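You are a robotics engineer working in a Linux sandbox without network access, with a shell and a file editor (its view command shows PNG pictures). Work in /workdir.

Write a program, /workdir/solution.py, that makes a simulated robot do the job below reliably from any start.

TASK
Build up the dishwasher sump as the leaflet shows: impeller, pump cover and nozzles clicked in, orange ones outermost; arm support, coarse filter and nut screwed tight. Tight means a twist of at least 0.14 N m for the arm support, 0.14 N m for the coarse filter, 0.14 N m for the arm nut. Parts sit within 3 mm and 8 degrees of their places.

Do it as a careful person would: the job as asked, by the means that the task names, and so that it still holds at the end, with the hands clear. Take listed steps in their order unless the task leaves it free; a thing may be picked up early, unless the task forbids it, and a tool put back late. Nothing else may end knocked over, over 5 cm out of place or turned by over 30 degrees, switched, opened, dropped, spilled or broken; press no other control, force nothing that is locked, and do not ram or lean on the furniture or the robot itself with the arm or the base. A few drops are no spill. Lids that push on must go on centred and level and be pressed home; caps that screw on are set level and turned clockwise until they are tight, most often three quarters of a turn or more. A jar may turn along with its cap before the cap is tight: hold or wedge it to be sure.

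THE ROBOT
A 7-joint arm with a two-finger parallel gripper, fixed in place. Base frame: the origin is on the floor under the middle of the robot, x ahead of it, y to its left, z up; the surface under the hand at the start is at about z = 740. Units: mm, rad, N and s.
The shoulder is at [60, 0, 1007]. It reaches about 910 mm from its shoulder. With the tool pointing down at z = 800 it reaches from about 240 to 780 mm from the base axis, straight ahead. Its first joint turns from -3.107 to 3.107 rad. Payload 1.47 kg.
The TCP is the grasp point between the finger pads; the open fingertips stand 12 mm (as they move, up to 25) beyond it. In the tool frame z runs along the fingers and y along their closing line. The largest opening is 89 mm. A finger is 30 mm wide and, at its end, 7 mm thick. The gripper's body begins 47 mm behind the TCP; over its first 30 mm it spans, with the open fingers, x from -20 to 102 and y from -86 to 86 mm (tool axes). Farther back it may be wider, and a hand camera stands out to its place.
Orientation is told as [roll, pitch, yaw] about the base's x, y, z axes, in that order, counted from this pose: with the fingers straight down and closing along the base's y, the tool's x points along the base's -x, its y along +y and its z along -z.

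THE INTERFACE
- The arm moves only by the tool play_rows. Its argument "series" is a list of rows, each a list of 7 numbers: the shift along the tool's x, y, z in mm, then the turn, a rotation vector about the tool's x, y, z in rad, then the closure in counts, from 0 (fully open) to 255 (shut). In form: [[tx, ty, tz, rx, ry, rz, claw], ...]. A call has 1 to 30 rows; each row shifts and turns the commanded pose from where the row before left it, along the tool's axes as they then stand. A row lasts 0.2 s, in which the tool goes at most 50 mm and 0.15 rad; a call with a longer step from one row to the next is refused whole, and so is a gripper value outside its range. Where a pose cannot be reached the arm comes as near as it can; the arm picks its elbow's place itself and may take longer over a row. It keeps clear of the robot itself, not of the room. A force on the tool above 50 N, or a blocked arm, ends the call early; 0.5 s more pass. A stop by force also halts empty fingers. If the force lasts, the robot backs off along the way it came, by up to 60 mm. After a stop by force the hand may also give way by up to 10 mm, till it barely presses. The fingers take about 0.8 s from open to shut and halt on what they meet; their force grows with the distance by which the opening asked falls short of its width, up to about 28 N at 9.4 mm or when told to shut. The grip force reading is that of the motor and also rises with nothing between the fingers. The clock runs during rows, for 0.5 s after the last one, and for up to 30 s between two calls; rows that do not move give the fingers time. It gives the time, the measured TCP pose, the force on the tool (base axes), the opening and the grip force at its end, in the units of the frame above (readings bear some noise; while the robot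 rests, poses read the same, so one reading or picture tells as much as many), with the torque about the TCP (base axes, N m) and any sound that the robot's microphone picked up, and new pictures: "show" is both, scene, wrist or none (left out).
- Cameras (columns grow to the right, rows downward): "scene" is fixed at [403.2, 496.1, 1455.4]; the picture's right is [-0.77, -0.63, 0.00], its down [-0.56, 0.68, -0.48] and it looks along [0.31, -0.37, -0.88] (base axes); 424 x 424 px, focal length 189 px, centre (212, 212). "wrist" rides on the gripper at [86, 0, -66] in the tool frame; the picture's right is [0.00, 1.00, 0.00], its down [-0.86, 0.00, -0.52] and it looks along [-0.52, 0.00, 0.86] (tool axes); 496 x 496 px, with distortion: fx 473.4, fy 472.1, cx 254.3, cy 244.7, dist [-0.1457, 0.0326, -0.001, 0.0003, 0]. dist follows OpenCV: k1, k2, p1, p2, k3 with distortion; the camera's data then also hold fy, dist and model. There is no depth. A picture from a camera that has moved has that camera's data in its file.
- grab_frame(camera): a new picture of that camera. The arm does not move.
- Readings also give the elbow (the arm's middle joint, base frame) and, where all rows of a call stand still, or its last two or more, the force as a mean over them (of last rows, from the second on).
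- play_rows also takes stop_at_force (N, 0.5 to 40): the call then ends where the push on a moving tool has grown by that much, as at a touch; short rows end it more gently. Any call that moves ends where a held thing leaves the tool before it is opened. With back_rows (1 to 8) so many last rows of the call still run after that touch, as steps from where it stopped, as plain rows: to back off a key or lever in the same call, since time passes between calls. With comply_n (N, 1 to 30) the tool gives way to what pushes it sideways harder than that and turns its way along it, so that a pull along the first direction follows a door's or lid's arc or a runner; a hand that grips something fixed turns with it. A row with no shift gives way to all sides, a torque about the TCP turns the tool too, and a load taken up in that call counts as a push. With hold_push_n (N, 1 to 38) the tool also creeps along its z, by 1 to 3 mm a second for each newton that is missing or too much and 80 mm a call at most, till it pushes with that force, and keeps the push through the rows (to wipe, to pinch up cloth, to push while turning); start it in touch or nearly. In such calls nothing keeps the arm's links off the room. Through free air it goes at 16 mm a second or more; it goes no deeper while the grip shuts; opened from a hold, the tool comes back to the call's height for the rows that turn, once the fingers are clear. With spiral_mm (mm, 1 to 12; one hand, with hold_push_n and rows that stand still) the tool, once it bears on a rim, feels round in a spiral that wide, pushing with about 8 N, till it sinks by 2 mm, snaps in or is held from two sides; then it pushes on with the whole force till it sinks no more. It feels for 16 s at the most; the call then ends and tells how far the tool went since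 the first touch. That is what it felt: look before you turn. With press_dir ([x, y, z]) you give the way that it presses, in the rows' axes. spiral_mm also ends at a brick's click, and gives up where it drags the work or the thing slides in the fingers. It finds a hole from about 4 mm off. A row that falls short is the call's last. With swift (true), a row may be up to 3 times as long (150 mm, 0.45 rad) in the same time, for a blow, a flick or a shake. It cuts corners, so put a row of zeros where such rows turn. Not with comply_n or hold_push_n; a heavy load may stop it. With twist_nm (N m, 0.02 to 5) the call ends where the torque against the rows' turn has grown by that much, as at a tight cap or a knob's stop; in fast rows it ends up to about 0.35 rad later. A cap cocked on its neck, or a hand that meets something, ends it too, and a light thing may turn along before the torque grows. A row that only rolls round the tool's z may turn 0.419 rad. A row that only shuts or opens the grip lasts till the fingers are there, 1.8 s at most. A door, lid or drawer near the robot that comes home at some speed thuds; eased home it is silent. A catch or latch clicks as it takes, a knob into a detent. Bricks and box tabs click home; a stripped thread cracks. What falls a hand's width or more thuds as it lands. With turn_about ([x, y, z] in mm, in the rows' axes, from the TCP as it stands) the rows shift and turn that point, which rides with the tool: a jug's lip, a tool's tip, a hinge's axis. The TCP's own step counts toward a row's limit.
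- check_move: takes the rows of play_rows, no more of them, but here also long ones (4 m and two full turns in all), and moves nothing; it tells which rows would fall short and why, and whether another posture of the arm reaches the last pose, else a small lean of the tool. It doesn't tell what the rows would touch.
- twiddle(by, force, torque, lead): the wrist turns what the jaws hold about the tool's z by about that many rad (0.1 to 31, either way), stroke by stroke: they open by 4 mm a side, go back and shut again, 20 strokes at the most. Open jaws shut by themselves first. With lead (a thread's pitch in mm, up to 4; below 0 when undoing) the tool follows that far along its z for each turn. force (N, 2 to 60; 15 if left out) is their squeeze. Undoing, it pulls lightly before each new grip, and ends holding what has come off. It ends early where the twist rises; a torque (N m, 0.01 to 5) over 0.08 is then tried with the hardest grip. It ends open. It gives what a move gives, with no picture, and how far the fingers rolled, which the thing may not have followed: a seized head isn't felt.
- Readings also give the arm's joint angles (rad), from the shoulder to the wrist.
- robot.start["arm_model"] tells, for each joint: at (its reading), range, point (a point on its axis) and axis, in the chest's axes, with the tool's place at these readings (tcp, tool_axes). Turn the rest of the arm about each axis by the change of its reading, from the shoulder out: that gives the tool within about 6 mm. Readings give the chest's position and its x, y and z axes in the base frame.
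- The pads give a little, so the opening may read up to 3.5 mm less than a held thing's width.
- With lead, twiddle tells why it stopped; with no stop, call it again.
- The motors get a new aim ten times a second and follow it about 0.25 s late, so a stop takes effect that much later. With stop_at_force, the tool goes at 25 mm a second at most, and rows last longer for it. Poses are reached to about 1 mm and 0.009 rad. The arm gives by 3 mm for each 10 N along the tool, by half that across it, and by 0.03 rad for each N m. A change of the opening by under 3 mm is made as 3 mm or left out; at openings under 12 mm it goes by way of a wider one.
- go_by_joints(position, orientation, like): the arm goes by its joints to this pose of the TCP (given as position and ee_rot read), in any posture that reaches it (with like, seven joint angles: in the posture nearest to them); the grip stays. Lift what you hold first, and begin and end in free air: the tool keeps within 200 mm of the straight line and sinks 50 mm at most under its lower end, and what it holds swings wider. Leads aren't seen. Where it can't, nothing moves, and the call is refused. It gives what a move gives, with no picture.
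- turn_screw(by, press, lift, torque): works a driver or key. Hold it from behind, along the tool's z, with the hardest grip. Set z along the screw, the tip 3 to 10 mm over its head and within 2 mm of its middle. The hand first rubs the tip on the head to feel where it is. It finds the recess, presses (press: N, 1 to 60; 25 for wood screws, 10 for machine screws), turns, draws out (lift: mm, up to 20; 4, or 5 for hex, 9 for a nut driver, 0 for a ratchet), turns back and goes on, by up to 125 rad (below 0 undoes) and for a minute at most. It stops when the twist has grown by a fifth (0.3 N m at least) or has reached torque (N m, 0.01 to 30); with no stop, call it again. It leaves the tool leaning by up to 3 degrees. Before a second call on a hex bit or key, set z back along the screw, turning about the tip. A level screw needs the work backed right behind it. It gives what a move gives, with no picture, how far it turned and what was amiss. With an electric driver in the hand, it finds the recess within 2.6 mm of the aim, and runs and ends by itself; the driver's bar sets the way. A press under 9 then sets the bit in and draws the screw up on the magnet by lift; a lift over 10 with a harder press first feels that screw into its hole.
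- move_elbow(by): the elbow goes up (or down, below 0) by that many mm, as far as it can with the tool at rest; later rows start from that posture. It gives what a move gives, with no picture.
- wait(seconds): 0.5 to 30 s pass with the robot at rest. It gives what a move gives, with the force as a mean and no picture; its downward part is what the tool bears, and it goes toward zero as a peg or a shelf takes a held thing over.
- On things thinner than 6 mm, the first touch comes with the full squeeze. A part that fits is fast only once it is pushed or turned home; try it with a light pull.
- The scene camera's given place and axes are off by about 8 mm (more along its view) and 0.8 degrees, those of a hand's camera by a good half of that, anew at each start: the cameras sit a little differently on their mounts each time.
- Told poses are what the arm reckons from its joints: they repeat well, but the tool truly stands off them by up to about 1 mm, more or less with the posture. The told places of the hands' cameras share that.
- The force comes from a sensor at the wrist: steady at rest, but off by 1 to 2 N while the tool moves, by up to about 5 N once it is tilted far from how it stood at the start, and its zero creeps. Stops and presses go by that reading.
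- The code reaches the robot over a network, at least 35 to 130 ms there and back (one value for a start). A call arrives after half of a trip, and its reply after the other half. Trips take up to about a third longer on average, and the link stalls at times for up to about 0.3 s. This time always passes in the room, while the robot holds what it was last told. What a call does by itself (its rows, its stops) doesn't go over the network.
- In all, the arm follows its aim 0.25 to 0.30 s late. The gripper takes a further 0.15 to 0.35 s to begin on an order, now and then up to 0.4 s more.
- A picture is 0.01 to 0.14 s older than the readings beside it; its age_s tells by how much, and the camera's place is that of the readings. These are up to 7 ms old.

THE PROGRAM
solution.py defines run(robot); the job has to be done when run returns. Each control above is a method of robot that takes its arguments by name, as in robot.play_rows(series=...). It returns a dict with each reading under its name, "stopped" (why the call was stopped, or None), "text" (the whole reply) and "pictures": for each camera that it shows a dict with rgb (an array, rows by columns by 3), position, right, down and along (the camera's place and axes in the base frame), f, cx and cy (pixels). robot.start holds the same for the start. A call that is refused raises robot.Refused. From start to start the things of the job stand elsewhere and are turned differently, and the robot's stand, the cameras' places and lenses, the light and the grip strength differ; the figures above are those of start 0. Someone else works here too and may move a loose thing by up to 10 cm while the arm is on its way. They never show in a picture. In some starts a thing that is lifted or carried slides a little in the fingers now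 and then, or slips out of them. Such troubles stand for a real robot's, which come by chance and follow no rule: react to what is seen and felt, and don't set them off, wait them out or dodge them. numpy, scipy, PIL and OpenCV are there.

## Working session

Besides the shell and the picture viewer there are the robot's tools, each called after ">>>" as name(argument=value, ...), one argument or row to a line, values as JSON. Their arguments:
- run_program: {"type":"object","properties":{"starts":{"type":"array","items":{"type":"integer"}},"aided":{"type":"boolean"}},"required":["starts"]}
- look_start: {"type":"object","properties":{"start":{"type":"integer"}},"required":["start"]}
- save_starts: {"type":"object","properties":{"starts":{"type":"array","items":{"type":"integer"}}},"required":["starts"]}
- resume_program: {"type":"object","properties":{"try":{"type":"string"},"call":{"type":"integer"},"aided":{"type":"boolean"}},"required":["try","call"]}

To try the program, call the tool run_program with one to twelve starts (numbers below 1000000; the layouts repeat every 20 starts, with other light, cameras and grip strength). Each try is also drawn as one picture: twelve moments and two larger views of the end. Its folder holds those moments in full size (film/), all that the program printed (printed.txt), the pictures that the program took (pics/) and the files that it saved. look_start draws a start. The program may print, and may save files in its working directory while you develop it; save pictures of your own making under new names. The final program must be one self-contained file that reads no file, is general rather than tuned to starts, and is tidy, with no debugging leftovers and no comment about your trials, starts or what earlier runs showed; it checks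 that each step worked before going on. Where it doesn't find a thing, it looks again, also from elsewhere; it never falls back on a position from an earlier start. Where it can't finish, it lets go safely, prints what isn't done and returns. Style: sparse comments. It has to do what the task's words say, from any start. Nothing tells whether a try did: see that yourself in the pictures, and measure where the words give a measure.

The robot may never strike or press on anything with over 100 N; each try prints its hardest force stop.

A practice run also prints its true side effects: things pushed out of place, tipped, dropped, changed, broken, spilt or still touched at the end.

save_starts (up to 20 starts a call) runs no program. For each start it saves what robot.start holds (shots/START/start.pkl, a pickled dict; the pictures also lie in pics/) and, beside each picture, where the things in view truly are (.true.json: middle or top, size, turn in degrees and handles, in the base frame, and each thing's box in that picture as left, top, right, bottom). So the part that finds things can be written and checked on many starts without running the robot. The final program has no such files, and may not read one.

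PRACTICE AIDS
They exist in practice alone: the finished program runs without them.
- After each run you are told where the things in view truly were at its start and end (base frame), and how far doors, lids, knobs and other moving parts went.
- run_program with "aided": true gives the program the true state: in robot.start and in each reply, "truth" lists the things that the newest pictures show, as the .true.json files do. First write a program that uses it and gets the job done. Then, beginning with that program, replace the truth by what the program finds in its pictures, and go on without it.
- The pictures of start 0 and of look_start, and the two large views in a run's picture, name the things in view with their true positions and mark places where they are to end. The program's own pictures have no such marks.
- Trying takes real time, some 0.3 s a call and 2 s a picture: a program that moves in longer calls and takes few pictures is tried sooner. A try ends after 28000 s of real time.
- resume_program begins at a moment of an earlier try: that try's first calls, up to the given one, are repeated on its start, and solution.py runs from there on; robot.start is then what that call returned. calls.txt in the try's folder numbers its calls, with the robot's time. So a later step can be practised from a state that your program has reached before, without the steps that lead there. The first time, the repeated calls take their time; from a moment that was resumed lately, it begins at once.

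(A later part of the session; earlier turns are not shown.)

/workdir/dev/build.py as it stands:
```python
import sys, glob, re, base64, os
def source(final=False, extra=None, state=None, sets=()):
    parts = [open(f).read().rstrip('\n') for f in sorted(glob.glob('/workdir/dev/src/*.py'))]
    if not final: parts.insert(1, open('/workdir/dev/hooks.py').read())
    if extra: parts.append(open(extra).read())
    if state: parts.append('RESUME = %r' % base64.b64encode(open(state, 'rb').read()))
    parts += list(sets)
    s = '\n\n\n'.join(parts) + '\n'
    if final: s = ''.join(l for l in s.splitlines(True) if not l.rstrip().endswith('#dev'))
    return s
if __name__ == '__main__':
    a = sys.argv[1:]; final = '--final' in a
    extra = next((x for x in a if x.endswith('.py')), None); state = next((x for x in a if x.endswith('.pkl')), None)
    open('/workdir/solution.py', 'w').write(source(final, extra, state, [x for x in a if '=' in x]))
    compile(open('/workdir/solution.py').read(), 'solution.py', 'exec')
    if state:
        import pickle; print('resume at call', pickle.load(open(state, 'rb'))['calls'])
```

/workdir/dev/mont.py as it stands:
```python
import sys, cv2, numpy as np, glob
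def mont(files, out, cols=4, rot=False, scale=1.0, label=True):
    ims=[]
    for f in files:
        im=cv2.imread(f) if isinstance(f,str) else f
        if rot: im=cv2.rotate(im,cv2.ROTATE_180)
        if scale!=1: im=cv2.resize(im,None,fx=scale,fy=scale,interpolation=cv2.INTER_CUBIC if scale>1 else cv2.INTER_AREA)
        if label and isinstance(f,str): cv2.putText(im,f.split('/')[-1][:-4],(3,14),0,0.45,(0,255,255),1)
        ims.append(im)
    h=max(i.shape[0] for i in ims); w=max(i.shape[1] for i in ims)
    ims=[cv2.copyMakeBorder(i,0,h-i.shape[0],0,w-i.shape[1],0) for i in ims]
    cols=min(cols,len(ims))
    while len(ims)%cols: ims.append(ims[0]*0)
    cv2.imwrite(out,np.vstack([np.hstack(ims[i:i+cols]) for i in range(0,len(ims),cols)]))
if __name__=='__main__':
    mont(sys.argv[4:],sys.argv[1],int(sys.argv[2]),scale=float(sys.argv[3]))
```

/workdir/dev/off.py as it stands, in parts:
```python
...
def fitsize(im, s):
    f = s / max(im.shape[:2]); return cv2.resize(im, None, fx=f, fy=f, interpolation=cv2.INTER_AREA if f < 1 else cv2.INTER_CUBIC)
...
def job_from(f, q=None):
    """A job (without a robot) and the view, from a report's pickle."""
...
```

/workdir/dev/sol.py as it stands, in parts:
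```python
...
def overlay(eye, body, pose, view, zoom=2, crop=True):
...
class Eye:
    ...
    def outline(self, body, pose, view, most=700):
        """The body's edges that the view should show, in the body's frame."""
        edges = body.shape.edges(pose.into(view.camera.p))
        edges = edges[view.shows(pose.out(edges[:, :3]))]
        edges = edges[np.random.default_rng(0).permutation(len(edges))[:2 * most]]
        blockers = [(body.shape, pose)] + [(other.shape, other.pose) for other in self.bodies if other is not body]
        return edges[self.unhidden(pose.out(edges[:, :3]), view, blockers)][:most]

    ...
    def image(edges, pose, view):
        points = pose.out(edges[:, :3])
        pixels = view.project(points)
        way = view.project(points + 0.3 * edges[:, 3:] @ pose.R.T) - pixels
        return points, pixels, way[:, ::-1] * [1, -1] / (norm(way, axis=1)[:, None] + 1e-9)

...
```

View /workdir/runs/015_start41/film.png

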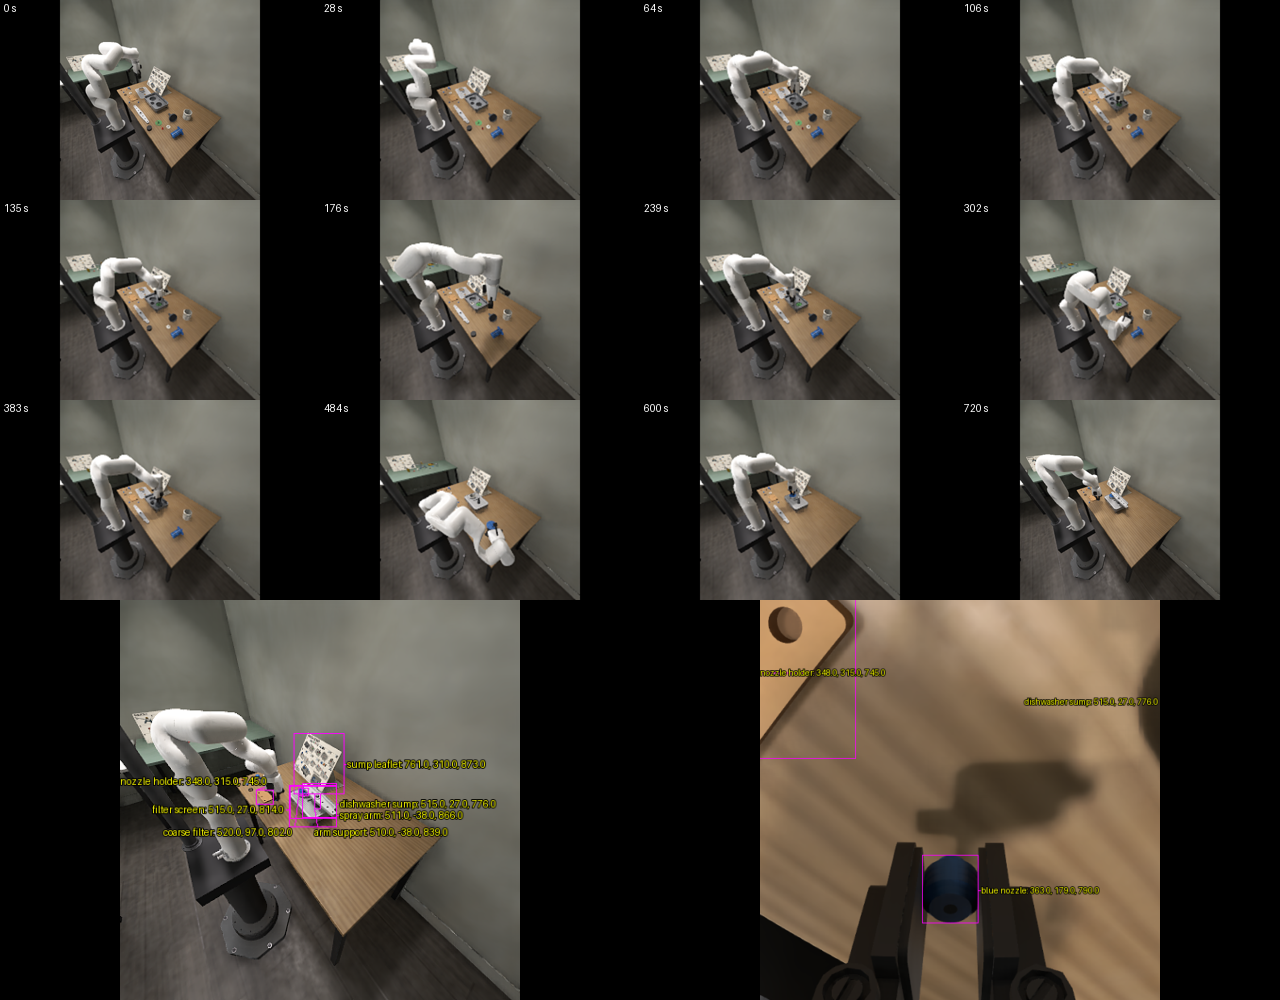

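```bash
cd /workdir; cat dev/off.py; cat runs/015_start41/printed.txt | tail -30 | cut -c1-400
```

```text
import sys, glob, json, time; sys.path.insert(0, '/workdir/dev')
import build, os; open('/workdir/dev/sol%d.tmp' % os.getpid(), 'w').write(build.source()); os.replace('/workdir/dev/sol%d.tmp' % os.getpid(), '/workdir/dev/sol.py')
from sol import *
import sol
from mont import mont
def load(f, eye):
    d = pickle.load(open(f, 'rb')); v = View(d['pic'], Pose(d['p'], d['R']), d['width'], eye); v.d = d; return v
def fitsize(im, s):
    f = s / max(im.shape[:2]); return cv2.resize(im, None, fx=f, fy=f, interpolation=cv2.INTER_AREA if f < 1 else cv2.INTER_CUBIC)
NAMES = {'dishwasher sump': 'sump', 'pump impeller': 'impeller'}
MOUNTS = pickle.load(open('/workdir/tmp/mounts.pkl', 'rb'))
def scene(d):
    eye = Eye(); eye.mount = Pose(*MOUNTS[d]); eye.calibrated = True
    T = json.load(open(d + '/truth.json'))
    for t in T: t['name'] = NAMES.get(t['name'], t['name'])
    return eye, T, [load(f, eye) for f in sorted(glob.glob(d + '/v*.pkl'))]
DIRS = sorted(glob.glob('/workdir/runs/01[01]_start*'))
class _Rob:
    class Refused(Exception): pass
def job_from(f, q=None):
    """A job (without a robot) and the view, from a report's pickle."""
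    d = pickle.load(open(f, 'rb')); s = d['state']; r = _Rob()
    r.start = {**s['start'], 't': 0, 'position': d['p'], 'ee_rot': Rotation.from_matrix(d['R'] @ DOWN).as_euler('xyz'), 'joint angles': np.zeros(7), 'width': d['width'], 'force': [0, 0, 0]}
    job = Job(r); job.start = s['start']; restore(job, s); job.done = s['done']; job.arm.q = job.chain.solve(job.arm.pose)
    job.held = next((b for b in job.eye.bodies if b.carrier is job.arm), None)
    v = View(d['pic'], job.arm.pose, d['width'], job.eye); TRUTH['now'] = d['truth']
    return job, v, None if d['body'] is None else job.eye.bodies[d['body']]
Traceback (most recent call last):
  File "solution.py", line 1522, in run
    job.work()
    ~~~~~~~~^^
  File "solution.py", line 1515, in work
    self.insert(self.fetch(step), step)
    ~~~~~~~~~~~^^^^^^^^^^^^^^^^^^^^^^^^
  File "solution.py", line 1433, in insert
    raise Trouble(f'there is no room to put the {step.part} in')
<run_path>.Trouble: there is no room to put the blue nozzle in
```

```bash
cd /workdir; awk '/=== STEP 4/{f=1} f' runs/015_start47/log.txt | grep -v "'series': 1}" | grep -v ' way ' | grep -v '^chest\|^elbow\|^joints allow' | grep -v '   \. ' | cut -c1-200 | grep -v 'screw'; echo; grep -A8 'first contact' runs/015_start53/log.txt | tail -22 | cut -c1-220
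```

```text
[88 203] === STEP 4 arm support after call 88 cpu 25
[88 203] route arm support [892.23  36.74 765.23] Hold(width=84, low=1, high=17, across=None) 135.0 2.274469609435226 [ 656.43 -125.84  785.29]
[90 210] measure #29 arm support share 0.44 moved [0.86 1.6  0.  ] tool [ 1.64 -0.53  0.56] rot [ 0.  0. -0.] ERR [ 0.08 -0.66  0.23] tilt 110.8/111.0 yaw -141.2/39.0
[94 217] closed #30 arm support share 0.44 moved [-0.01 -0.3   0.  ] tool [-0.22  0.2  -0.04] rot [0. 0. 0.] ERR [-0.47 -0.43  0.39] tilt 110.8/111.0 yaw -141.2/33.0
[96 224] still #31 arm support share 0.14 moved [ 0.34  0.54 -0.33] tool [-0.63 -0.36 -0.  ] rot [0. 0. 0.] ERR [ 1.58 -0.4   5.12] tilt 110.7/118.0 yaw 78.3/-106.0
[96 224] slid #32 arm support share 0.34 moved [-1.7   2.84 -8.47] tool [-5.9  -0.12  6.92] rot [ 0.   -4.93 -0.  ] ERR [-0.46  1.9  -3.02] tilt 115.5/118.0 yaw 78.3/-106.0
[98 227] put down [ 0.79 -0.46 -1.3 ]
[100 230] route arm support [ 646.2  -177.65  765.23] Hold(width=30, low=22, high=62, across=None) 80.0 1.071279760411658 [ 466.2  -317.65  739.72]
[102 236] measure #33 arm support share 0.52 moved [ 1.59 -1.26  0.  ] tool [ 0.8  -1.8  -0.46] rot [0.33 0.   0.56] ERR [0.79 1.09 0.23] tilt 110.8/111.0 yaw 78.2/-119.0
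[106 242] closed #34 arm support share 0.37 moved [ 0.25 -2.45  0.  ] tool [ 2.03 -0.74 -1.19] rot [0. 0. 0.] ERR [ 0.6  -0.48  0.23] tilt 110.8/111.0 yaw 78.2/-119.0
[109 252] still #35 arm support share 0.42 moved [ 0.31 -0.15  0.13] tool [ 0.13  0.35 -0.  ] rot [0. 0. 0.] ERR [ 0.44 -0.36 -1.77] tilt 0.3/1.0 yaw 60.0/-114.0
[109 252] slid #36 arm support share 0.47 moved [-0.16 -0.95  0.74] tool [ 0.57  0.34 -1.02] rot [-0.   -0.08  0.  ] ERR [-0.03 -1.16 -1.16] tilt 0.4/1.0 yaw 60.0/-114.0
[111 255] put down [ 0.68  0.16 -0.78]
[113 257] route arm support [ 466.2  -317.65  796.22] Hold(width=30, low=22, high=62, across=None) 0.0 1.0373716070166616 None
[115 264] measure #37 arm support share 0.55 moved [0.69 0.11 0.  ] tool [ 0.41 -0.57  0.  ] rot [0. 0. 0.] ERR [ 0.89 -0.55  0.22] tilt 0.0/0.0 yaw 60.0/-113.0
[119 271] closed #38 arm support share 0.46 moved [-0.28 -0.16  0.  ] tool [-0.08  0.31  0.  ] rot [0. 0. 0.] ERR [ 0.67 -0.55  0.22] tilt 0.0/0.0 yaw 60.0/-113.0
[121 278] still #39 arm support share 0.50 moved [ 0.86 -1.2  -0.01] tool [-1.46  0.15 -0.  ] rot [0. 0. 0.] ERR [ 0.99 -0.76 -0.69] tilt 0.1/0.0 yaw -135.0/52.0
[121 278] slid #40 arm support share 0.54 moved [ 1.17 -1.79 -1.37] tool [-2.14  0.11  1.36] rot [ 0.    0.49 -0.  ] ERR [ 1.3  -1.35 -2.05] tilt 0.4/0.0 yaw -135.0/52.0
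[121 278] base #41 sump share 0.87 moved [ 0.53 -0.01  0.  ] tool [-0.27  0.46  0.  ] rot [-0.   -0.    0.04] ERR [ 0.64 -0.62  0.22] tilt 0.0/0.0 yaw -90.0/-90.0
[123 281] first contact [ 0.   -0.01  6.49]
[124 298] spiral [-2.31 -1.91  5.13] 0.016, 0.506, 0.056, 1.658, -0.042, 0.986, -1.962]
the tool went since the first touch: [-1.8, -0.7, -1.5]
[147 350] seated #42 arm support share 0.35 moved [ 0.    0.   -3.84] tool [-0.03  0.    3.84] rot [0. 0. 0.] ERR [ 0.6   1.38 -4.62] tilt 0.0/0.0 yaw -135.0/56.0
[147 350] === STEP 5 filter screen after call 147 cpu 32
[147 350] route filter screen [673.88 390.65 748.22] Hold(width=52, low=4.5, high=17, across=1.5707963267948966) 10.0 1.7686043615483604 None
[149 359] measure #43 filter screen share 0.59 moved [-0.33 -0.12  0.  ] tool [-0.12 -0.33 -0.02] rot [-0.   -0.    0.01] ERR [-0.46 -0.47  0.22] tilt 0.0/0.0 yaw -90.7/-91.0
[153 365] closed #44 filter screen share 0.60 moved [-0.4  -0.02  0.  ] tool [-0.02 -0.4  -0.01] rot [0. 0. 0.] ERR [-0.35 -0.63  0.21] tilt 0.1/0.0 yaw -90.7/-90.0
[154 366] unwind [ 0.4   1.05  0.25  0.94 -0.07  1.07 -1.03]
[156 371] still #45 filter screen share 0.70 moved [0.1  0.36 0.07] tool [0.37 0.11 0.  ] rot [ 0.01  0.   -0.03] ERR [ 0.59 -0.02  0.19] tilt 0.2/0.0 yaw -89.6/-89.0
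[156 371] slid #46 filter screen share 0.70 moved [ 0.24  0.28 -0.24] tool [0.23 0.25 0.28] rot [ 0.03  0.21 -0.14] ERR [ 0.73 -0.1  -0.12] tilt 0.4/0.0 yaw -89.5/-89.0
[156 371] base #47 sump share 0.71 moved [ 0.03 -1.59  0.  ] tool [-1.56  0.   -0.29] rot [-0.06 -0.    0.32] ERR [ 0.67 -0.2   0.22] tilt 0.0/0.0 yaw -90.4/-90.0
[158 378] first contact [ 0.53 -0.9   5.56]
[159 386] spiral [-1.31 -0.01 -0.92] e tool's z of: [5.061, -2.094]
the tool went since the first touch: [-1.7, -0.1, -4.8]
stopped in row 5: it sank and bears again, or is held from two sides; the commanded pose is now the measured one
[162 389] seated #48 filter screen share 0.43 moved [0.   0.   1.57] tool [ 0.29  0.   -1.54] rot [ 0.16  0.   -0.83] ERR [ 1.67 -0.2   1.79] tilt 0.0/0.0 yaw -89.5/-90.0
[162 389] === STEP 6 fine filter after call 162 cpu 34
[162 389] route fine filter [ 480.85 -203.13  782.72] Hold(width=80, low=77.5, high=86, across=None) 0.0 1.449969776956045 None
[164 395] measure #49 fine filter share 0.56 moved [ 0.53 -0.04  0.  ] tool [ 0.48 -0.23  0.  ] rot [0. 0. 0.] ERR [ 0.38 -1.17 -0.28] tilt 0.0/0.0 yaw 0.0/143.0
[168 401] closed #50 fine filter share 0.50 moved [-0.16  0.15  0.  ] tool [-0.21 -0.05 -0.  ] rot [0. 0. 0.] ERR [ 1.   -0.5  -0.28] tilt 0.0/0.0 yaw 0.0/143.0
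[170 407] still #51 fine filter share 0.32 moved [-0.4  -0.46 -0.  ] tool [-0.5   0.35 -0.  ] rot [0. 0. 0.] ERR [ 0.66  0.09 -0.58] tilt 0.3/0.0 yaw 44.5/-173.0
[170 407] slid #52 fine filter share 0.33 moved [-0.74 -0.46 -0.49] tool [-0.83  0.26  0.49] rot [-0.    0.34  0.  ] ERR [ 0.32  0.1  -1.07] tilt 0.6/0.0 yaw 44.5/-173.0
[170 407] base #53 sump share 0.69 moved [-0.14  0.07  0.  ] tool [-0.11 -0.1  -0.  ] rot [ 0.  -0.  -0.1] ERR [ 0.53 -0.13  0.22] tilt 0.0/0.0 yaw -90.3/-90.0
[172 413] first contact [ 0.52 -0.16 -0.3 ]
[175 417] seated #54 fine filter share 0.32 moved [ 0.    0.   -0.81] tool [-0.01  0.    0.81] rot [0. 0. 0.] ERR [-0.14 -0.13 -0.69] tilt 0.0/0.0 yaw 44.7/-173.0
[175 417] === STEP 7 coarse filter after call 175 cpu 35
[175 417] route coarse filter [ 548.62 -414.85  773.61] Hold(width=11, low=87.5, high=101, across=1.5707963267948966) 59.99999999999999 1.539638837201579 [ 506.2  -237.65  739.72]
[177 426] measure #55 coarse filter share 0.75 moved [-0.26  0.42  0.  ] tool [ 0.28 -0.39 -0.11] rot [ 1.79 -0.   -1.07] ERR [ 0.36 -0.43 -0.39] tilt 78.0/78.0 yaw 69.9/-110.0
[181 432] closed #56 coarse filter share 0.87 moved [-0.45 -2.46  0.  ] tool [-2.35  0.38  0.77] rot [0. 0. 0.] ERR [ 0.5  -0.85 -0.39] tilt 78.0/78.0 yaw 69.9/-110.0
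[183 437] still #57 coarse filter share 0.80 moved [-1.   -0.07 -1.58] tool [-1.82  0.4   0.  ] rot [ 0.04 -0.   -0.02] ERR [-0.38 -0.12 -0.04] tilt 0.1/0.0 yaw -20.0/160.0
[183 437] slid #58 coarse filter share 0.87 moved [-0.35 -0.32 -2.18] tool [-2.    0.42  0.9 ] rot [-0.07  1.06  0.04] ERR [ 0.27 -0.37 -0.64] tilt 1.1/0.0 yaw -20.1/160.0
[185 440] put down [ 0.52 -0.25  0.15]
[187 442] route coarse filter [ 506.2  -237.65  790.22] Hold(width=11, low=87.5, high=101, across=1.5707963267948966) 0.0 1.116536235743247 None
[189 448] measure #59 coarse filter share 0.72 moved [ 1.1  -0.58  0.  ] tool [1.23 0.17 0.  ] rot [ 0.  -0.   0.3] ERR [ 0.3  -0.23 -0.78] tilt 0.0/0.0 yaw -20.3/160.0
[193 453] closed #60 coarse filter share 0.74 moved [-0.04 -0.31  0.  ] tool [ 0.07  0.31 -0.  ] rot [0. 0. 0.] ERR [ 0.05 -0.83 -0.78] tilt 0.0/0.0 yaw -20.3/159.0
[195 461] still #61 coarse filter share 0.35 moved [ 0.29 -0.36  0.  ] tool [-0.46 -0.05  0.  ] rot [ 0.   -0.   -0.58] ERR [0.33 0.69 4.12] tilt 0.4/0.0 yaw 135.6/-45.0
[195 461] slid #62 coarse filter share 0.69 moved [ 0.66 -1.03 -5.18] tool [-1.17 -0.27  5.18] rot [ 0.    0.08 -0.18] ERR [ 0.7   0.02 -1.06] tilt 0.4/0.0 yaw 135.2/-45.0
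[195 461] base #63 sump share 0.75 moved [-0.3   0.15  0.  ] tool [ 0.32 -0.11 -0.  ] rot [ 0.   -0.    0.07] ERR [0.24 0.01 0.22] tilt 0.0/0.0 yaw -90.3/-90.0
[197 467] first contact [0.19 0.66 3.52]
[234 552] seated #64 coarse filter share 0.32 moved [0.   0.   3.08] tool [ 0.01 -0.01 -3.08] rot [ 0.01 -0.02 -5.99] ERR [ 0.65 -0.99 -0.7 ] tilt 0.0/0.0 yaw 140.9/-130.0
[234 552] === STEP 8 bearing ring after call 234 cpu 39
[234 552] route bearing ring [527.46 486.64 744.72] Hold(width=36, low=2, high=10, across=None) 0.0 1.3789366344222915 None
[236 557] measure #65 bearing ring share 0.71 moved [ 0.03 -0.22  0.  ] tool [-0.22  0.03  0.  ] rot [0. 0. 0.] ERR [ 0.49 -0.58 -0.28] tilt 0.0/0.0 yaw 0.0/-53.0
[240 562] closed #66 bearing ring share 0.64 moved [ 0.39 -0.29  0.  ] tool [-0.29  0.39  0.  ] rot [0. 0. 0.] ERR [ 0.42 -0.87 -0.28] tilt 0.0/0.0 yaw -0.0/-53.0
[242 568] still #67 bearing ring share 0.47 moved [ 1.23 -0.61  0.  ] tool [ 1.23  0.61 -0.  ] rot [0. 0. 0.] ERR [ 0.05 -0.55  0.12] tilt 0.3/0.0 yaw -90.3/-143.0
[242 568] slid #68 bearing ring share 0.47 moved [ 1.56 -0.52  0.33] tool [ 1.56  0.52 -0.32] rot [-0.   1.1 -0. ] ERR [ 0.38 -0.45  0.44] tilt 1.1/0.0 yaw -90.2/-143.0
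[242 568] base #69 arm support share 0.49 moved [-2.07  0.04  0.  ] tool [-2.07 -0.04 -0.  ] rot [0. 0. 0.] ERR [-2.22 -0.94 -4.62] tilt 0.0/0.0 yaw -135.3/56.0
[244 571] first contact [ 1.02 -0.13 42.05]
[245 575] spiral [2.31 0.23 5.41] he tool's z of: [3.142, -3.665]
the tool went since the first touch: [1.1, 0.1, -35.9]
stopped in row 5: it sank and bears again, or is held from two sides; the commanded pose is now the measured one
[246 581] spiral [ 0.64 -0.37  5.06] e tool's z of: [3.142, -3.665]
the tool went since the first touch: [-2.7, -0.5, -0.3]
stopped in row 5: it sank and bears again, or is held from two sides; the commanded pose is now the measured one
[247 589] spiral [-0.45 -0.4   5.03] e tool's z of: [3.142, -3.665]
the tool went since the first touch: [-1.9, -0.4, -0.2]
stopped in row 5: it sank and bears again, or is held from two sides; the commanded pose is now the measured one
[250 592] seated #70 bearing ring share 0.39 moved [0.   0.   3.52] tool [ 0.12 -0.01 -3.52] rot [0. 0. 0.] ERR [-0.22  0.06 -2.3 ] tilt 0.0/0.0 yaw -90.3/-138.0
[250 592] === STEP 9 spray arm after call 250 cpu 39
[250 592] route spray arm [485.43  99.36 749.72] Hold(width=48, low=2, high=16, across=1.5707963267948966) 0.0 2.119651200245173 None
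[252 599] measure #71 spray arm share 0.60 moved [-0.14 -0.07  0.  ] tool [-0.07 -0.14  0.  ] rot [ 0.   -0.   -0.04] ERR [ 0.29 -0.7  -0.28] tilt 0.0/0.0 yaw 90.0/-90.0
[256 604] closed #72 spray arm share 0.41 moved [ 0.23 -0.36  0.  ] tool [-0.36  0.23 -0.  ] rot [0. 0. 0.] ERR [ 0.21 -1.06 -0.28] tilt 0.0/0.0 yaw 90.0/-90.0
[258 608] still #73 spray arm share 0.45 moved [ 0.07  0.44 -0.  ] tool [0.44 0.07 0.  ] rot [-0.   -0.   -0.04] ERR [ 0.24 -0.2  -0.28] tilt 0.1/0.0 yaw 89.8/-90.0
[258 608] slid #74 spray arm share 0.47 moved [0.09 0.46 0.21] tool [ 0.46  0.09 -0.21] rot [ 0.    0.36 -0.02] ERR [ 0.26 -0.17 -0.07] tilt 0.3/0.0 yaw 89.8/-90.0
[258 608] base #75 arm support share 0.00 moved [0. 0. 0.] tool [0. 0. 0.] rot [0. 0. 0.] ERR [-1.22  0.06 -4.62] tilt 0.0/0.0 yaw -135.3/56.0
[260 613] first contact [0.47 0.08 5.84]
[261 621] spiral [1.6  0.2  5.74] ol's z of: [4.712, -2.094]
the tool went since the first touch: [0.7, 0.1, 0.0]
stopped in row 5: it sank and bears again, or is held from two sides; the commanded pose is now the measured one
[262 626] spiral [ 0.1  -0.95  5.84] he tool's z of: [4.712, -2.094]
the tool went since the first touch: [-1.8, -1.2, 0.2]
stopped in row 5: it sank and bears again, or is held from two sides; the commanded pose is now the measured one
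[263 632] spiral [ 0.21 -1.34  5.95] he tool's z of: [4.712, -2.094]
the tool went since the first touch: [-1.0, -0.5, 0.2]
stopped in row 5: it sank and bears again, or is held from two sides; the commanded pose is now the measured one
[266 636] seated #76 spray arm share 0.48 moved [0.   0.   7.03] tool [ 0.    0.16 -7.03] rot [ 0.   -0.02  0.84] ERR [-0.22  1.06  1.21] tilt 0.0/0.0 yaw 88.8/-91.0
[266 636] === STEP 10 blue nozzle after call 266 cpu 41
[266 636] route blue nozzle [425.57 401.27 749.37] Hold(width=17, low=8.5, high=16, across=None) 0.0 1.4285681571637117 None
[268 642] measure #77 blue nozzle share 0.78 moved [-0.02  0.14  0.  ] tool [ 0.01 -0.14  0.  ] rot [0. 0. 0.] ERR [ 0.55 -0.6   0.37] tilt 0.0/0.0 yaw 0.0/60.0
[272 647] closed #78 blue nozzle share 0.57 moved [ 0.02 -0.75  0.  ] tool [-0.17  0.73 -0.  ] rot [0. 0. 0.] ERR [-0.38 -0.5  -0.63] tilt 0.0/1.0 yaw 0.0/61.0
[274 652] still #79 blue nozzle share 0.59 moved [-0.38 -0.32 -0.  ] tool [-0.28  0.41 -0.  ] rot [0. 0. 0.] ERR [-0.1   0.38 -0.83] tilt 0.2/0.0 yaw -30.4/53.0
[274 652] slid #80 blue nozzle share 0.65 moved [-1.53 -0.11 -1.15] tool [-1.45  0.51  1.15] rot [ 0.   -0.57 -0.  ] ERR [-1.25  0.6  -1.98] tilt 0.4/0.0 yaw -30.4/53.0
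[274 652] base #81 spray arm share 0.55 moved [ 0.7  -0.23 -0.41] tool [0.74 0.04 0.41] rot [0.   0.   0.21] ERR [0.48 0.82 0.8 ] tilt 0.0/0.0 yaw -91.4/-91.0
[276 655] first contact [ 0.24 -0.23  3.72]
[277 665] spiral [ 2.86 -0.5  -2.56] 2.793, -3.84]
the tool went since the first touch: [2.0, 0.8, -5.8]
heard: snap
stopped in row 5: it sank and bears again, or is held from two sides; the commanded pose is now the measured one
[278 667] press [ 5.34 -0.69 -2.95]
[281 671] seated #82 blue nozzle share 0.37 moved [ 0.    0.   -6.72] tool [-0.06 -0.14  6.72] rot [0. 0. 0.] ERR [-4.31  0.81 -5.27] tilt 0.0/0.0 yaw -30.5/54.0
[281 671] === STEP 11 blue nozzle after call 281 cpu 42
[281 671] route blue nozzle [533.46 451.47 749.37] Hold(width=17, low=8.5, high=16, across=None) 0.0 1.5668746592103304 None
[283 678] measure #83 blue nozzle share 0.66 moved [-0.   -1.94 -1.23] tool [-1.93  0.01  1.24] rot [ 66.36 -72.92 -72.91] ERR [ 0.46 -0.46  0.14] tilt 90.0/90.0 yaw 94.5/-175.0
[283 678] route blue nozzle [533.46 449.54 748.14] Hold(width=17, low=8.5, high=16, across=None) 90.0 1.6000245002267766 [460.59 214.49 748.14]
[285 682] measure #84 blue nozzle share 0.63 moved [0.05 0.22 0.  ] tool [ 0.22  0.06 -0.  ] rot [-0.    0.   -0.38] ERR [ 0.51 -0.24  0.14] tilt 90.0/90.0 yaw 94.9/-175.0
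[289 688] closed #85 blue nozzle share 0.67 moved [ 0.31 -0.84  0.  ] tool [-0.86  0.24  0.  ] rot [0. 0. 0.] ERR [ 0.74 -1.01 -0.86] tilt 90.0/90.0 yaw 95.3/-176.0
[291 692] still #86 blue nozzle share 0.61 moved [ 0.44 -0.24  0.  ] tool [0.07 0.5  0.  ] rot [0. 0. 0.] ERR [ 0.17 -1.13 -0.46] tilt 90.0/90.0 yaw -36.0/144.0
[291 692] slid #87 blue nozzle share 0.68 moved [-0.1  -1.03 -1.37] tool [-0.89  0.52  1.38] rot [-0.    2.17  0.  ] ERR [-0.37 -1.93 -1.83] tilt 87.8/90.0 yaw 51.0/144.0
[293 695] put down [ 0.93 -0.85 -1.3 ]
[295 697] route blue nozzle [466.2  222.35 748.14] Hold(width=17, low=8.5, high=16, across=None) 90.0 1.4383912257598306 [460.59 214.49 748.14]
[297 702] measure #88 blue nozzle share 0.60 moved [ 1.18 -1.32  0.  ] tool [-0.38  1.73 -0.  ] rot [-0.    0.    0.76] ERR [ 0.38 -0.97  0.14] tilt 90.0/90.0 yaw 53.7/144.0
[301 707] closed #89 blue nozzle share 0.59 moved [-0.3  -1.43  0.  ] tool [-1.34  0.6  -0.  ] rot [0. 0. 0.] ERR [-0.95 -1.38 -1.86] tilt 90.0/90.0 yaw 54.0/146.0
[303 710] still #90 blue nozzle share 0.60 moved [-0.11 -0.97 -0.  ] tool [-0.85  0.47  0.  ] rot [0. 0. 0.] ERR [ 0.07 -1.23 -1.56] tilt 90.0/90.0 yaw 54.6/146.0
[303 710] slid #91 blue nozzle share 0.65 moved [-0.36 -1.3  -0.78] tool [-1.27  0.46  0.78] rot [ 0.    2.65 -0.  ] ERR [-0.18 -1.56 -2.34] tilt 87.4/90.0 yaw 54.5/146.0
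[305 712] put down [ 0.05 -0.57 -1.1 ]
[307 714] route blue nozzle [466.2  222.35 748.14] Hold(width=17, low=8.5, high=16, across=None) 90.0 1.4383912257598306 [460.59 214.49 748.14]
[309 718] measure #92 blue nozzle share 0.60 moved [ 0.48 -0.2   0.  ] tool [ 0.12  0.51 -0.  ] rot [-0.   -0.   -1.04] ERR [ 0.68 -0.85  0.14] tilt 90.0/90.0 yaw 55.5/146.0
[313 724] closed #93 blue nozzle share 0.62 moved [ 0.53 -1.49  0.  ] tool [-0.93  1.28 -0.  ] rot [0. 0. 0.] ERR [ 0.05 -1.16 -0.86] tilt 90.0/90.0 yaw 55.8/145.0
[315 727] still #94 blue nozzle share 0.60 moved [-0.21 -1.3  -0.  ] tool [-1.18  0.58 -0.  ] rot [0. 0. 0.] ERR [-0.4  -1.06 -1.46] tilt 90.0/90.0 yaw -35.5/144.0
[315 727] slid #95 blue nozzle share 0.70 moved [-0.26 -1.44 -0.57] tool [-1.32  0.62  0.57] rot [0.   3.12 0.  ] ERR [-0.45 -1.2  -2.03] tilt 86.9/90.0 yaw 53.5/144.0
[317 730] put down [-0.59 -0.41 -0.6 ]
[319 732] route blue nozzle [466.2  222.35 748.14] Hold(width=17, low=8.5, high=16, across=None) 90.0 1.4383912257598306 [460.59 214.49 748.14]
[321 736] measure #96 blue nozzle share 0.59 moved [0.28 0.55 0.  ] tool [ 0.61 -0.1   0.  ] rot [-0.    0.    0.87] ERR [ 0.48 -0.1   0.14] tilt 90.0/90.0 yaw 53.6/144.0
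[325 742] closed #97 blue nozzle share 0.53 moved [ 0.1  -1.44  0.  ] tool [-1.1   0.93 -0.  ] rot [0. 0. 0.] ERR [-0.54 -1.45 -0.86] tilt 90.0/90.0 yaw 53.8/144.0
[327 744] still #98 blue nozzle share 0.55 moved [ 0.07 -1.35 -0.  ] tool [-1.05  0.84  0.  ] rot [0. 0. 0.] ERR [-0.67 -1.31 -1.16] tilt 90.1/90.0 yaw -125.5/145.0
[327 744] slid #99 blue nozzle share 0.61 moved [ 0.08 -1.4  -0.42] tool [-1.1   0.88  0.42] rot [ 0.   2.8 -0. ] ERR [-0.66 -1.37 -1.57] tilt 87.3/90.0 yaw 54.5/145.0
[329 747] put down [-0.18  0.55 -0.88]
[331 750] route blue nozzle [466.2  222.35 748.14] Hold(width=17, low=8.5, high=16, across=None) 90.0 1.4383912257598306 [460.59 214.49 748.14]
[333 754] measure #100 blue nozzle share 0.64 moved [-1.09  2.44  0.  ] tool [ 1.36 -2.3   0.  ] rot [ 0.    0.   -0.57] ERR [ 0.11 -0.21 -0.86] tilt 90.0/90.0 yaw 55.1/145.0
[337 760] closed #101 blue nozzle share 0.64 moved [ 0.33 -0.72  0.  ] tool [-0.4   0.68 -0.  ] rot [0. 0. 0.] ERR [ 0.09 -0.69 -0.86] tilt 90.0/90.0 yaw 55.1/145.0
[339 762] still #102 blue nozzle share 0.58 moved [ 0.16 -0.89 -0.  ] tool [-0.63  0.64  0.  ] rot [0. 0. 0.] ERR [ 0.19 -0.56 -0.46] tilt 90.1/90.0 yaw -125.5/144.0
[339 762] slid #103 blue nozzle share 0.68 moved [-0.35 -1.65 -1.38] tool [-1.55  0.67  1.38] rot [ 0.    2.62 -0.  ] ERR [-0.32 -1.33 -1.84] tilt 87.4/90.0 yaw 54.5/144.0
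[341 765] put down [ 0.31 -0.12 -0.09]
[343 768] route blue nozzle [466.2  222.35 748.14] Hold(width=17, low=8.5, high=16, across=None) 90.0 1.4383912257598306 [460.59 214.49 748.14]
[345 772] measure #104 blue nozzle share 0.59 moved [0.34 0.64 0.  ] tool [ 0.72 -0.1   0.  ] rot [-0.    0.    0.45] ERR [ 0.54 -0.01  0.14] tilt 90.0/90.0 yaw 54.0/144.0
[349 777] closed #105 blue nozzle share 0.62 moved [-0.01 -0.93  0.  ] tool [-0.76  0.54 -0.  ] rot [0. 0. 0.] ERR [ 0.2  -0.7  -0.86] tilt 90.0/90.0 yaw 53.9/144.0
[351 780] still #106 blue nozzle share 0.61 moved [-0.08 -1.18 -0.  ] tool [-1.01  0.62 -0.  ] rot [0. 0. 0.] ERR [-0.35 -0.66 -1.26] tilt 90.0/90.0 yaw 54.5/144.0
[351 780] slid #107 blue nozzle share 0.69 moved [-0.44 -1.71 -1.05] tool [-1.65  0.64  1.05] rot [-0.    2.46  0.  ] ERR [-0.71 -1.19 -2.31] tilt 87.5/90.0 yaw 54.5/144.0
[353 782] put down [ 0.25 -0.72 -0.4 ]
[355 785] route blue nozzle [466.2  222.35 748.14] Hold(width=17, low=8.5, high=16, across=None) 90.0 1.4383912257598306 [460.59 214.49 748.14]
[357 789] measure #108 blue nozzle share 0.60 moved [ 1.23 -0.47  0.  ] tool [0.33 1.27 0.  ] rot [-0.    0.    0.24] ERR [ 0.43 -1.12  0.14] tilt 90.0/90.0 yaw 54.3/144.0
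[361 795] closed #109 blue nozzle share 0.63 moved [ 0.22 -1.04  0.  ] tool [-0.71  0.79  0.  ] rot [0. 0. 0.] ERR [-0.42 -1.03 -0.76] tilt 90.0/90.0 yaw 54.3/144.0
[363 797] still #110 blue nozzle share 0.60 moved [-0.13 -1.07  0.  ] tool [-0.94  0.52  0.  ] rot [0. 0. 0.] ERR [-0.17 -1.57 -1.46] tilt 90.0/90.0 yaw 54.3/144.0
[363 797] slid #111 blue nozzle share 0.69 moved [-0.48 -1.55 -0.99] tool [-1.54  0.52  0.99] rot [0.   2.52 0.  ] ERR [-0.53 -2.05 -2.45] tilt 87.5/90.0 yaw 54.1/144.0
[365 800] put down [ 0.29  0.01 -0.6 ]

[61 155] === STEP 3 pump cover after call 61 cpu 23
[61 155] route pump cover [ 351.9  -122.91  751.93] Hold(width=46.8, low=8.5, high=23, across=None) 0.0 0.9309940674128219 None
--
[71 176] first contact [0.29 0.04 1.  ]
[72 178]    . play_ {'series': 8, 'hold_push_n': 25} p [530.6, 208.0, 805.4] F [-9.95 -3.37 20.78] T [-0.14, 0.29, 0.05] w 46.4  {'heard': 'snap'} 
[72 178] press [ 0.75  0.28 -1.7 ]
[73 180]    . play_ {'series': 1} p [530.5, 207.9, 805.4] F [0.03 0.28 0.15] T [-0.02, 0.03, 0.0] w 55.6   
[74 181]    . play_ {'series': 4} p [529.6, 207.5, 836.8] F [0.  0.1 0. ] T [-0.01, 0.0, -0.01] w 55.6   
[75 182]    . play_ {'series': 1, 'show': 'wrist'} p [530.0, 207.6, 837.0] F [0.06 0.18 0.04] T [-0.01, 0.01, -0.01] w 55.6   
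[75 182] seated #24 pump cover share 0.54 moved [0.   0.   0.08] tool [ 0.    0.   -0.08] rot [0. 0. 0.] ERR [-0.57  0.32 -0.8 ] tilt 0.0/0.0 yaw 75.1/38.0
[75 182] === STEP 4 arm support after call 75 cpu 23
[75 182] route arm support [768.11  32.54 764.93] Hold(width=30, low=22, high=62, across=None) 105.00000000000001 0.8316832264793605 [551.82 -88.25 785.  ]
--
[109 257] first contact [-0.13 -0.13  6.6 ]
[110 264]    . play_ {'series': 5, 'hold_push_n': 9, 'spiral_mm': 4} p [577.7, 141.5, 862.7] F [-0.7   0.13  7.04] T [-0.06, 0.0, 0.0] w 29.6 STOP stopped in row 5: it sank and bears again, or is held from t {'the tool w
[110 264] spiral [-0.51 -0.58  6.1 ] he tool's z of: [5.76, -1.571]
the tool went since the first touch: [-1.4, -0.8, -0.4]
chest position: [-0.2, -0.2, 1007.0]
chest axes: [[1.0, 0.0, 0.0], [0.0, 1.0, 0.0], [0.0, 0.0, 1.0]]
stopped in row 5: it sank and bears again, or is held from two sides; the commanded pose is now the measured one
[111 281]    . play_ {'series': 5, 'hold_push_n': 9, 'spiral_mm': 4} p [574.5, 139.4, 861.3] F [ 0.12 -0.06  6.94] T [-0.17, -0.06, 0.04] w 29.6  {'the tool went since the first touch': [-3.3, -2.0, -1.3]} 
[111 281] spiral [-3.22 -3.47  4.71] .075, 0.326, 0.209, 1.951, -0.103, 0.859, -1.965]
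```

```bash
cd /workdir; cat > dev/t20.py <<'EOF'
from off import *
import sys
ims=[]
for f in sys.argv[1:]:
    job,v,b=job_from(f)
    im=overlay(job.eye,b,b.pose,v,2,False)
    raw=cv2.resize((255*(v.rgb[...,::-1]/255.)**.55).astype(np.uint8),None,fx=2,fy=2,interpolation=cv2.INTER_CUBIC)
    e=job.eye.outline(b,b.pose,v); _,px,_=job.eye.image(e,b.pose,v)
    lo,hi=(np.maximum(px.min(0)-25,0)*2).astype(int),((px.max(0)+25)*2).astype(int)
    ims+= [fitsize(raw[lo[1]:hi[1],lo[0]:hi[0]],480),fitsize(im[lo[1]:hi[1],lo[0]:hi[0]],480)]
mont(ims,4)
EOF
cat dev/mont.py; cd dev; export OMP_NUM_THREADS=1 OPENBLAS_NUM_THREADS=1; python3 t20.py ../runs/015_start41/o0{26,30,34,36,39,66}.pkl
```

```text
import sys, cv2, numpy as np, glob
def mont(files, out, cols=4, rot=False, scale=1.0, label=True):
    ims=[]
    for f in files:
        im=cv2.imread(f) if isinstance(f,str) else f
        if rot: im=cv2.rotate(im,cv2.ROTATE_180)
        if scale!=1: im=cv2.resize(im,None,fx=scale,fy=scale,interpolation=cv2.INTER_CUBIC if scale>1 else cv2.INTER_AREA)
        if label and isinstance(f,str): cv2.putText(im,f.split('/')[-1][:-4],(3,14),0,0.45,(0,255,255),1)
        ims.append(im)
    h=max(i.shape[0] for i in ims); w=max(i.shape[1] for i in ims)
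    ims=[cv2.copyMakeBorder(i,0,h-i.shape[0],0,w-i.shape[1],0) for i in ims]
    cols=min(cols,len(ims))
    while len(ims)%cols: ims.append(ims[0]*0)
    cv2.imwrite(out,np.vstack([np.hstack(ims[i:i+cols]) for i in range(0,len(ims),cols)]))
if __name__=='__main__':
    mont(sys.argv[4:],sys.argv[1],int(sys.argv[2]),scale=float(sys.argv[3]))Traceback (most recent call last):
  File "/workdir/dev/t20.py", line 11, in <module>
    mont(ims,4)
    ~~~~^^^^^^^
  File "/workdir/dev/mont.py", line 14, in mont
    cv2.imwrite(out,np.vstack([np.hstack(ims[i:i+cols]) for i in range(0,len(ims),cols)]))
    ~~~~~~~~~~~^^^^^^^^^^^^^^^^^^^^^^^^^^^^^^^^^^^^^^^^^^^^^^^^^^^^^^^^^^^^^^^^^^^^^^^^^^^
cv2.error: OpenCV(4.12.0) :-1: error: (-5:Bad argument) in function 'imwrite'
> Overload resolution failed:
>  - Expected 'filename' to be a str or path-like object
>  - Expected 'filename' to be a str or path-like object
```

```bash
cd /workdir/dev; sed -i "s#mont(ims,4)#mont(ims,'/workdir/tmp/m.png',4)#" t20.py; export OMP_NUM_THREADS=1 OPENBLAS_NUM_THREADS=1; python3 t20.py ../runs/015_start41/o0{26,30,34,36,39,66}.pkl
```

```text
(no output)
```

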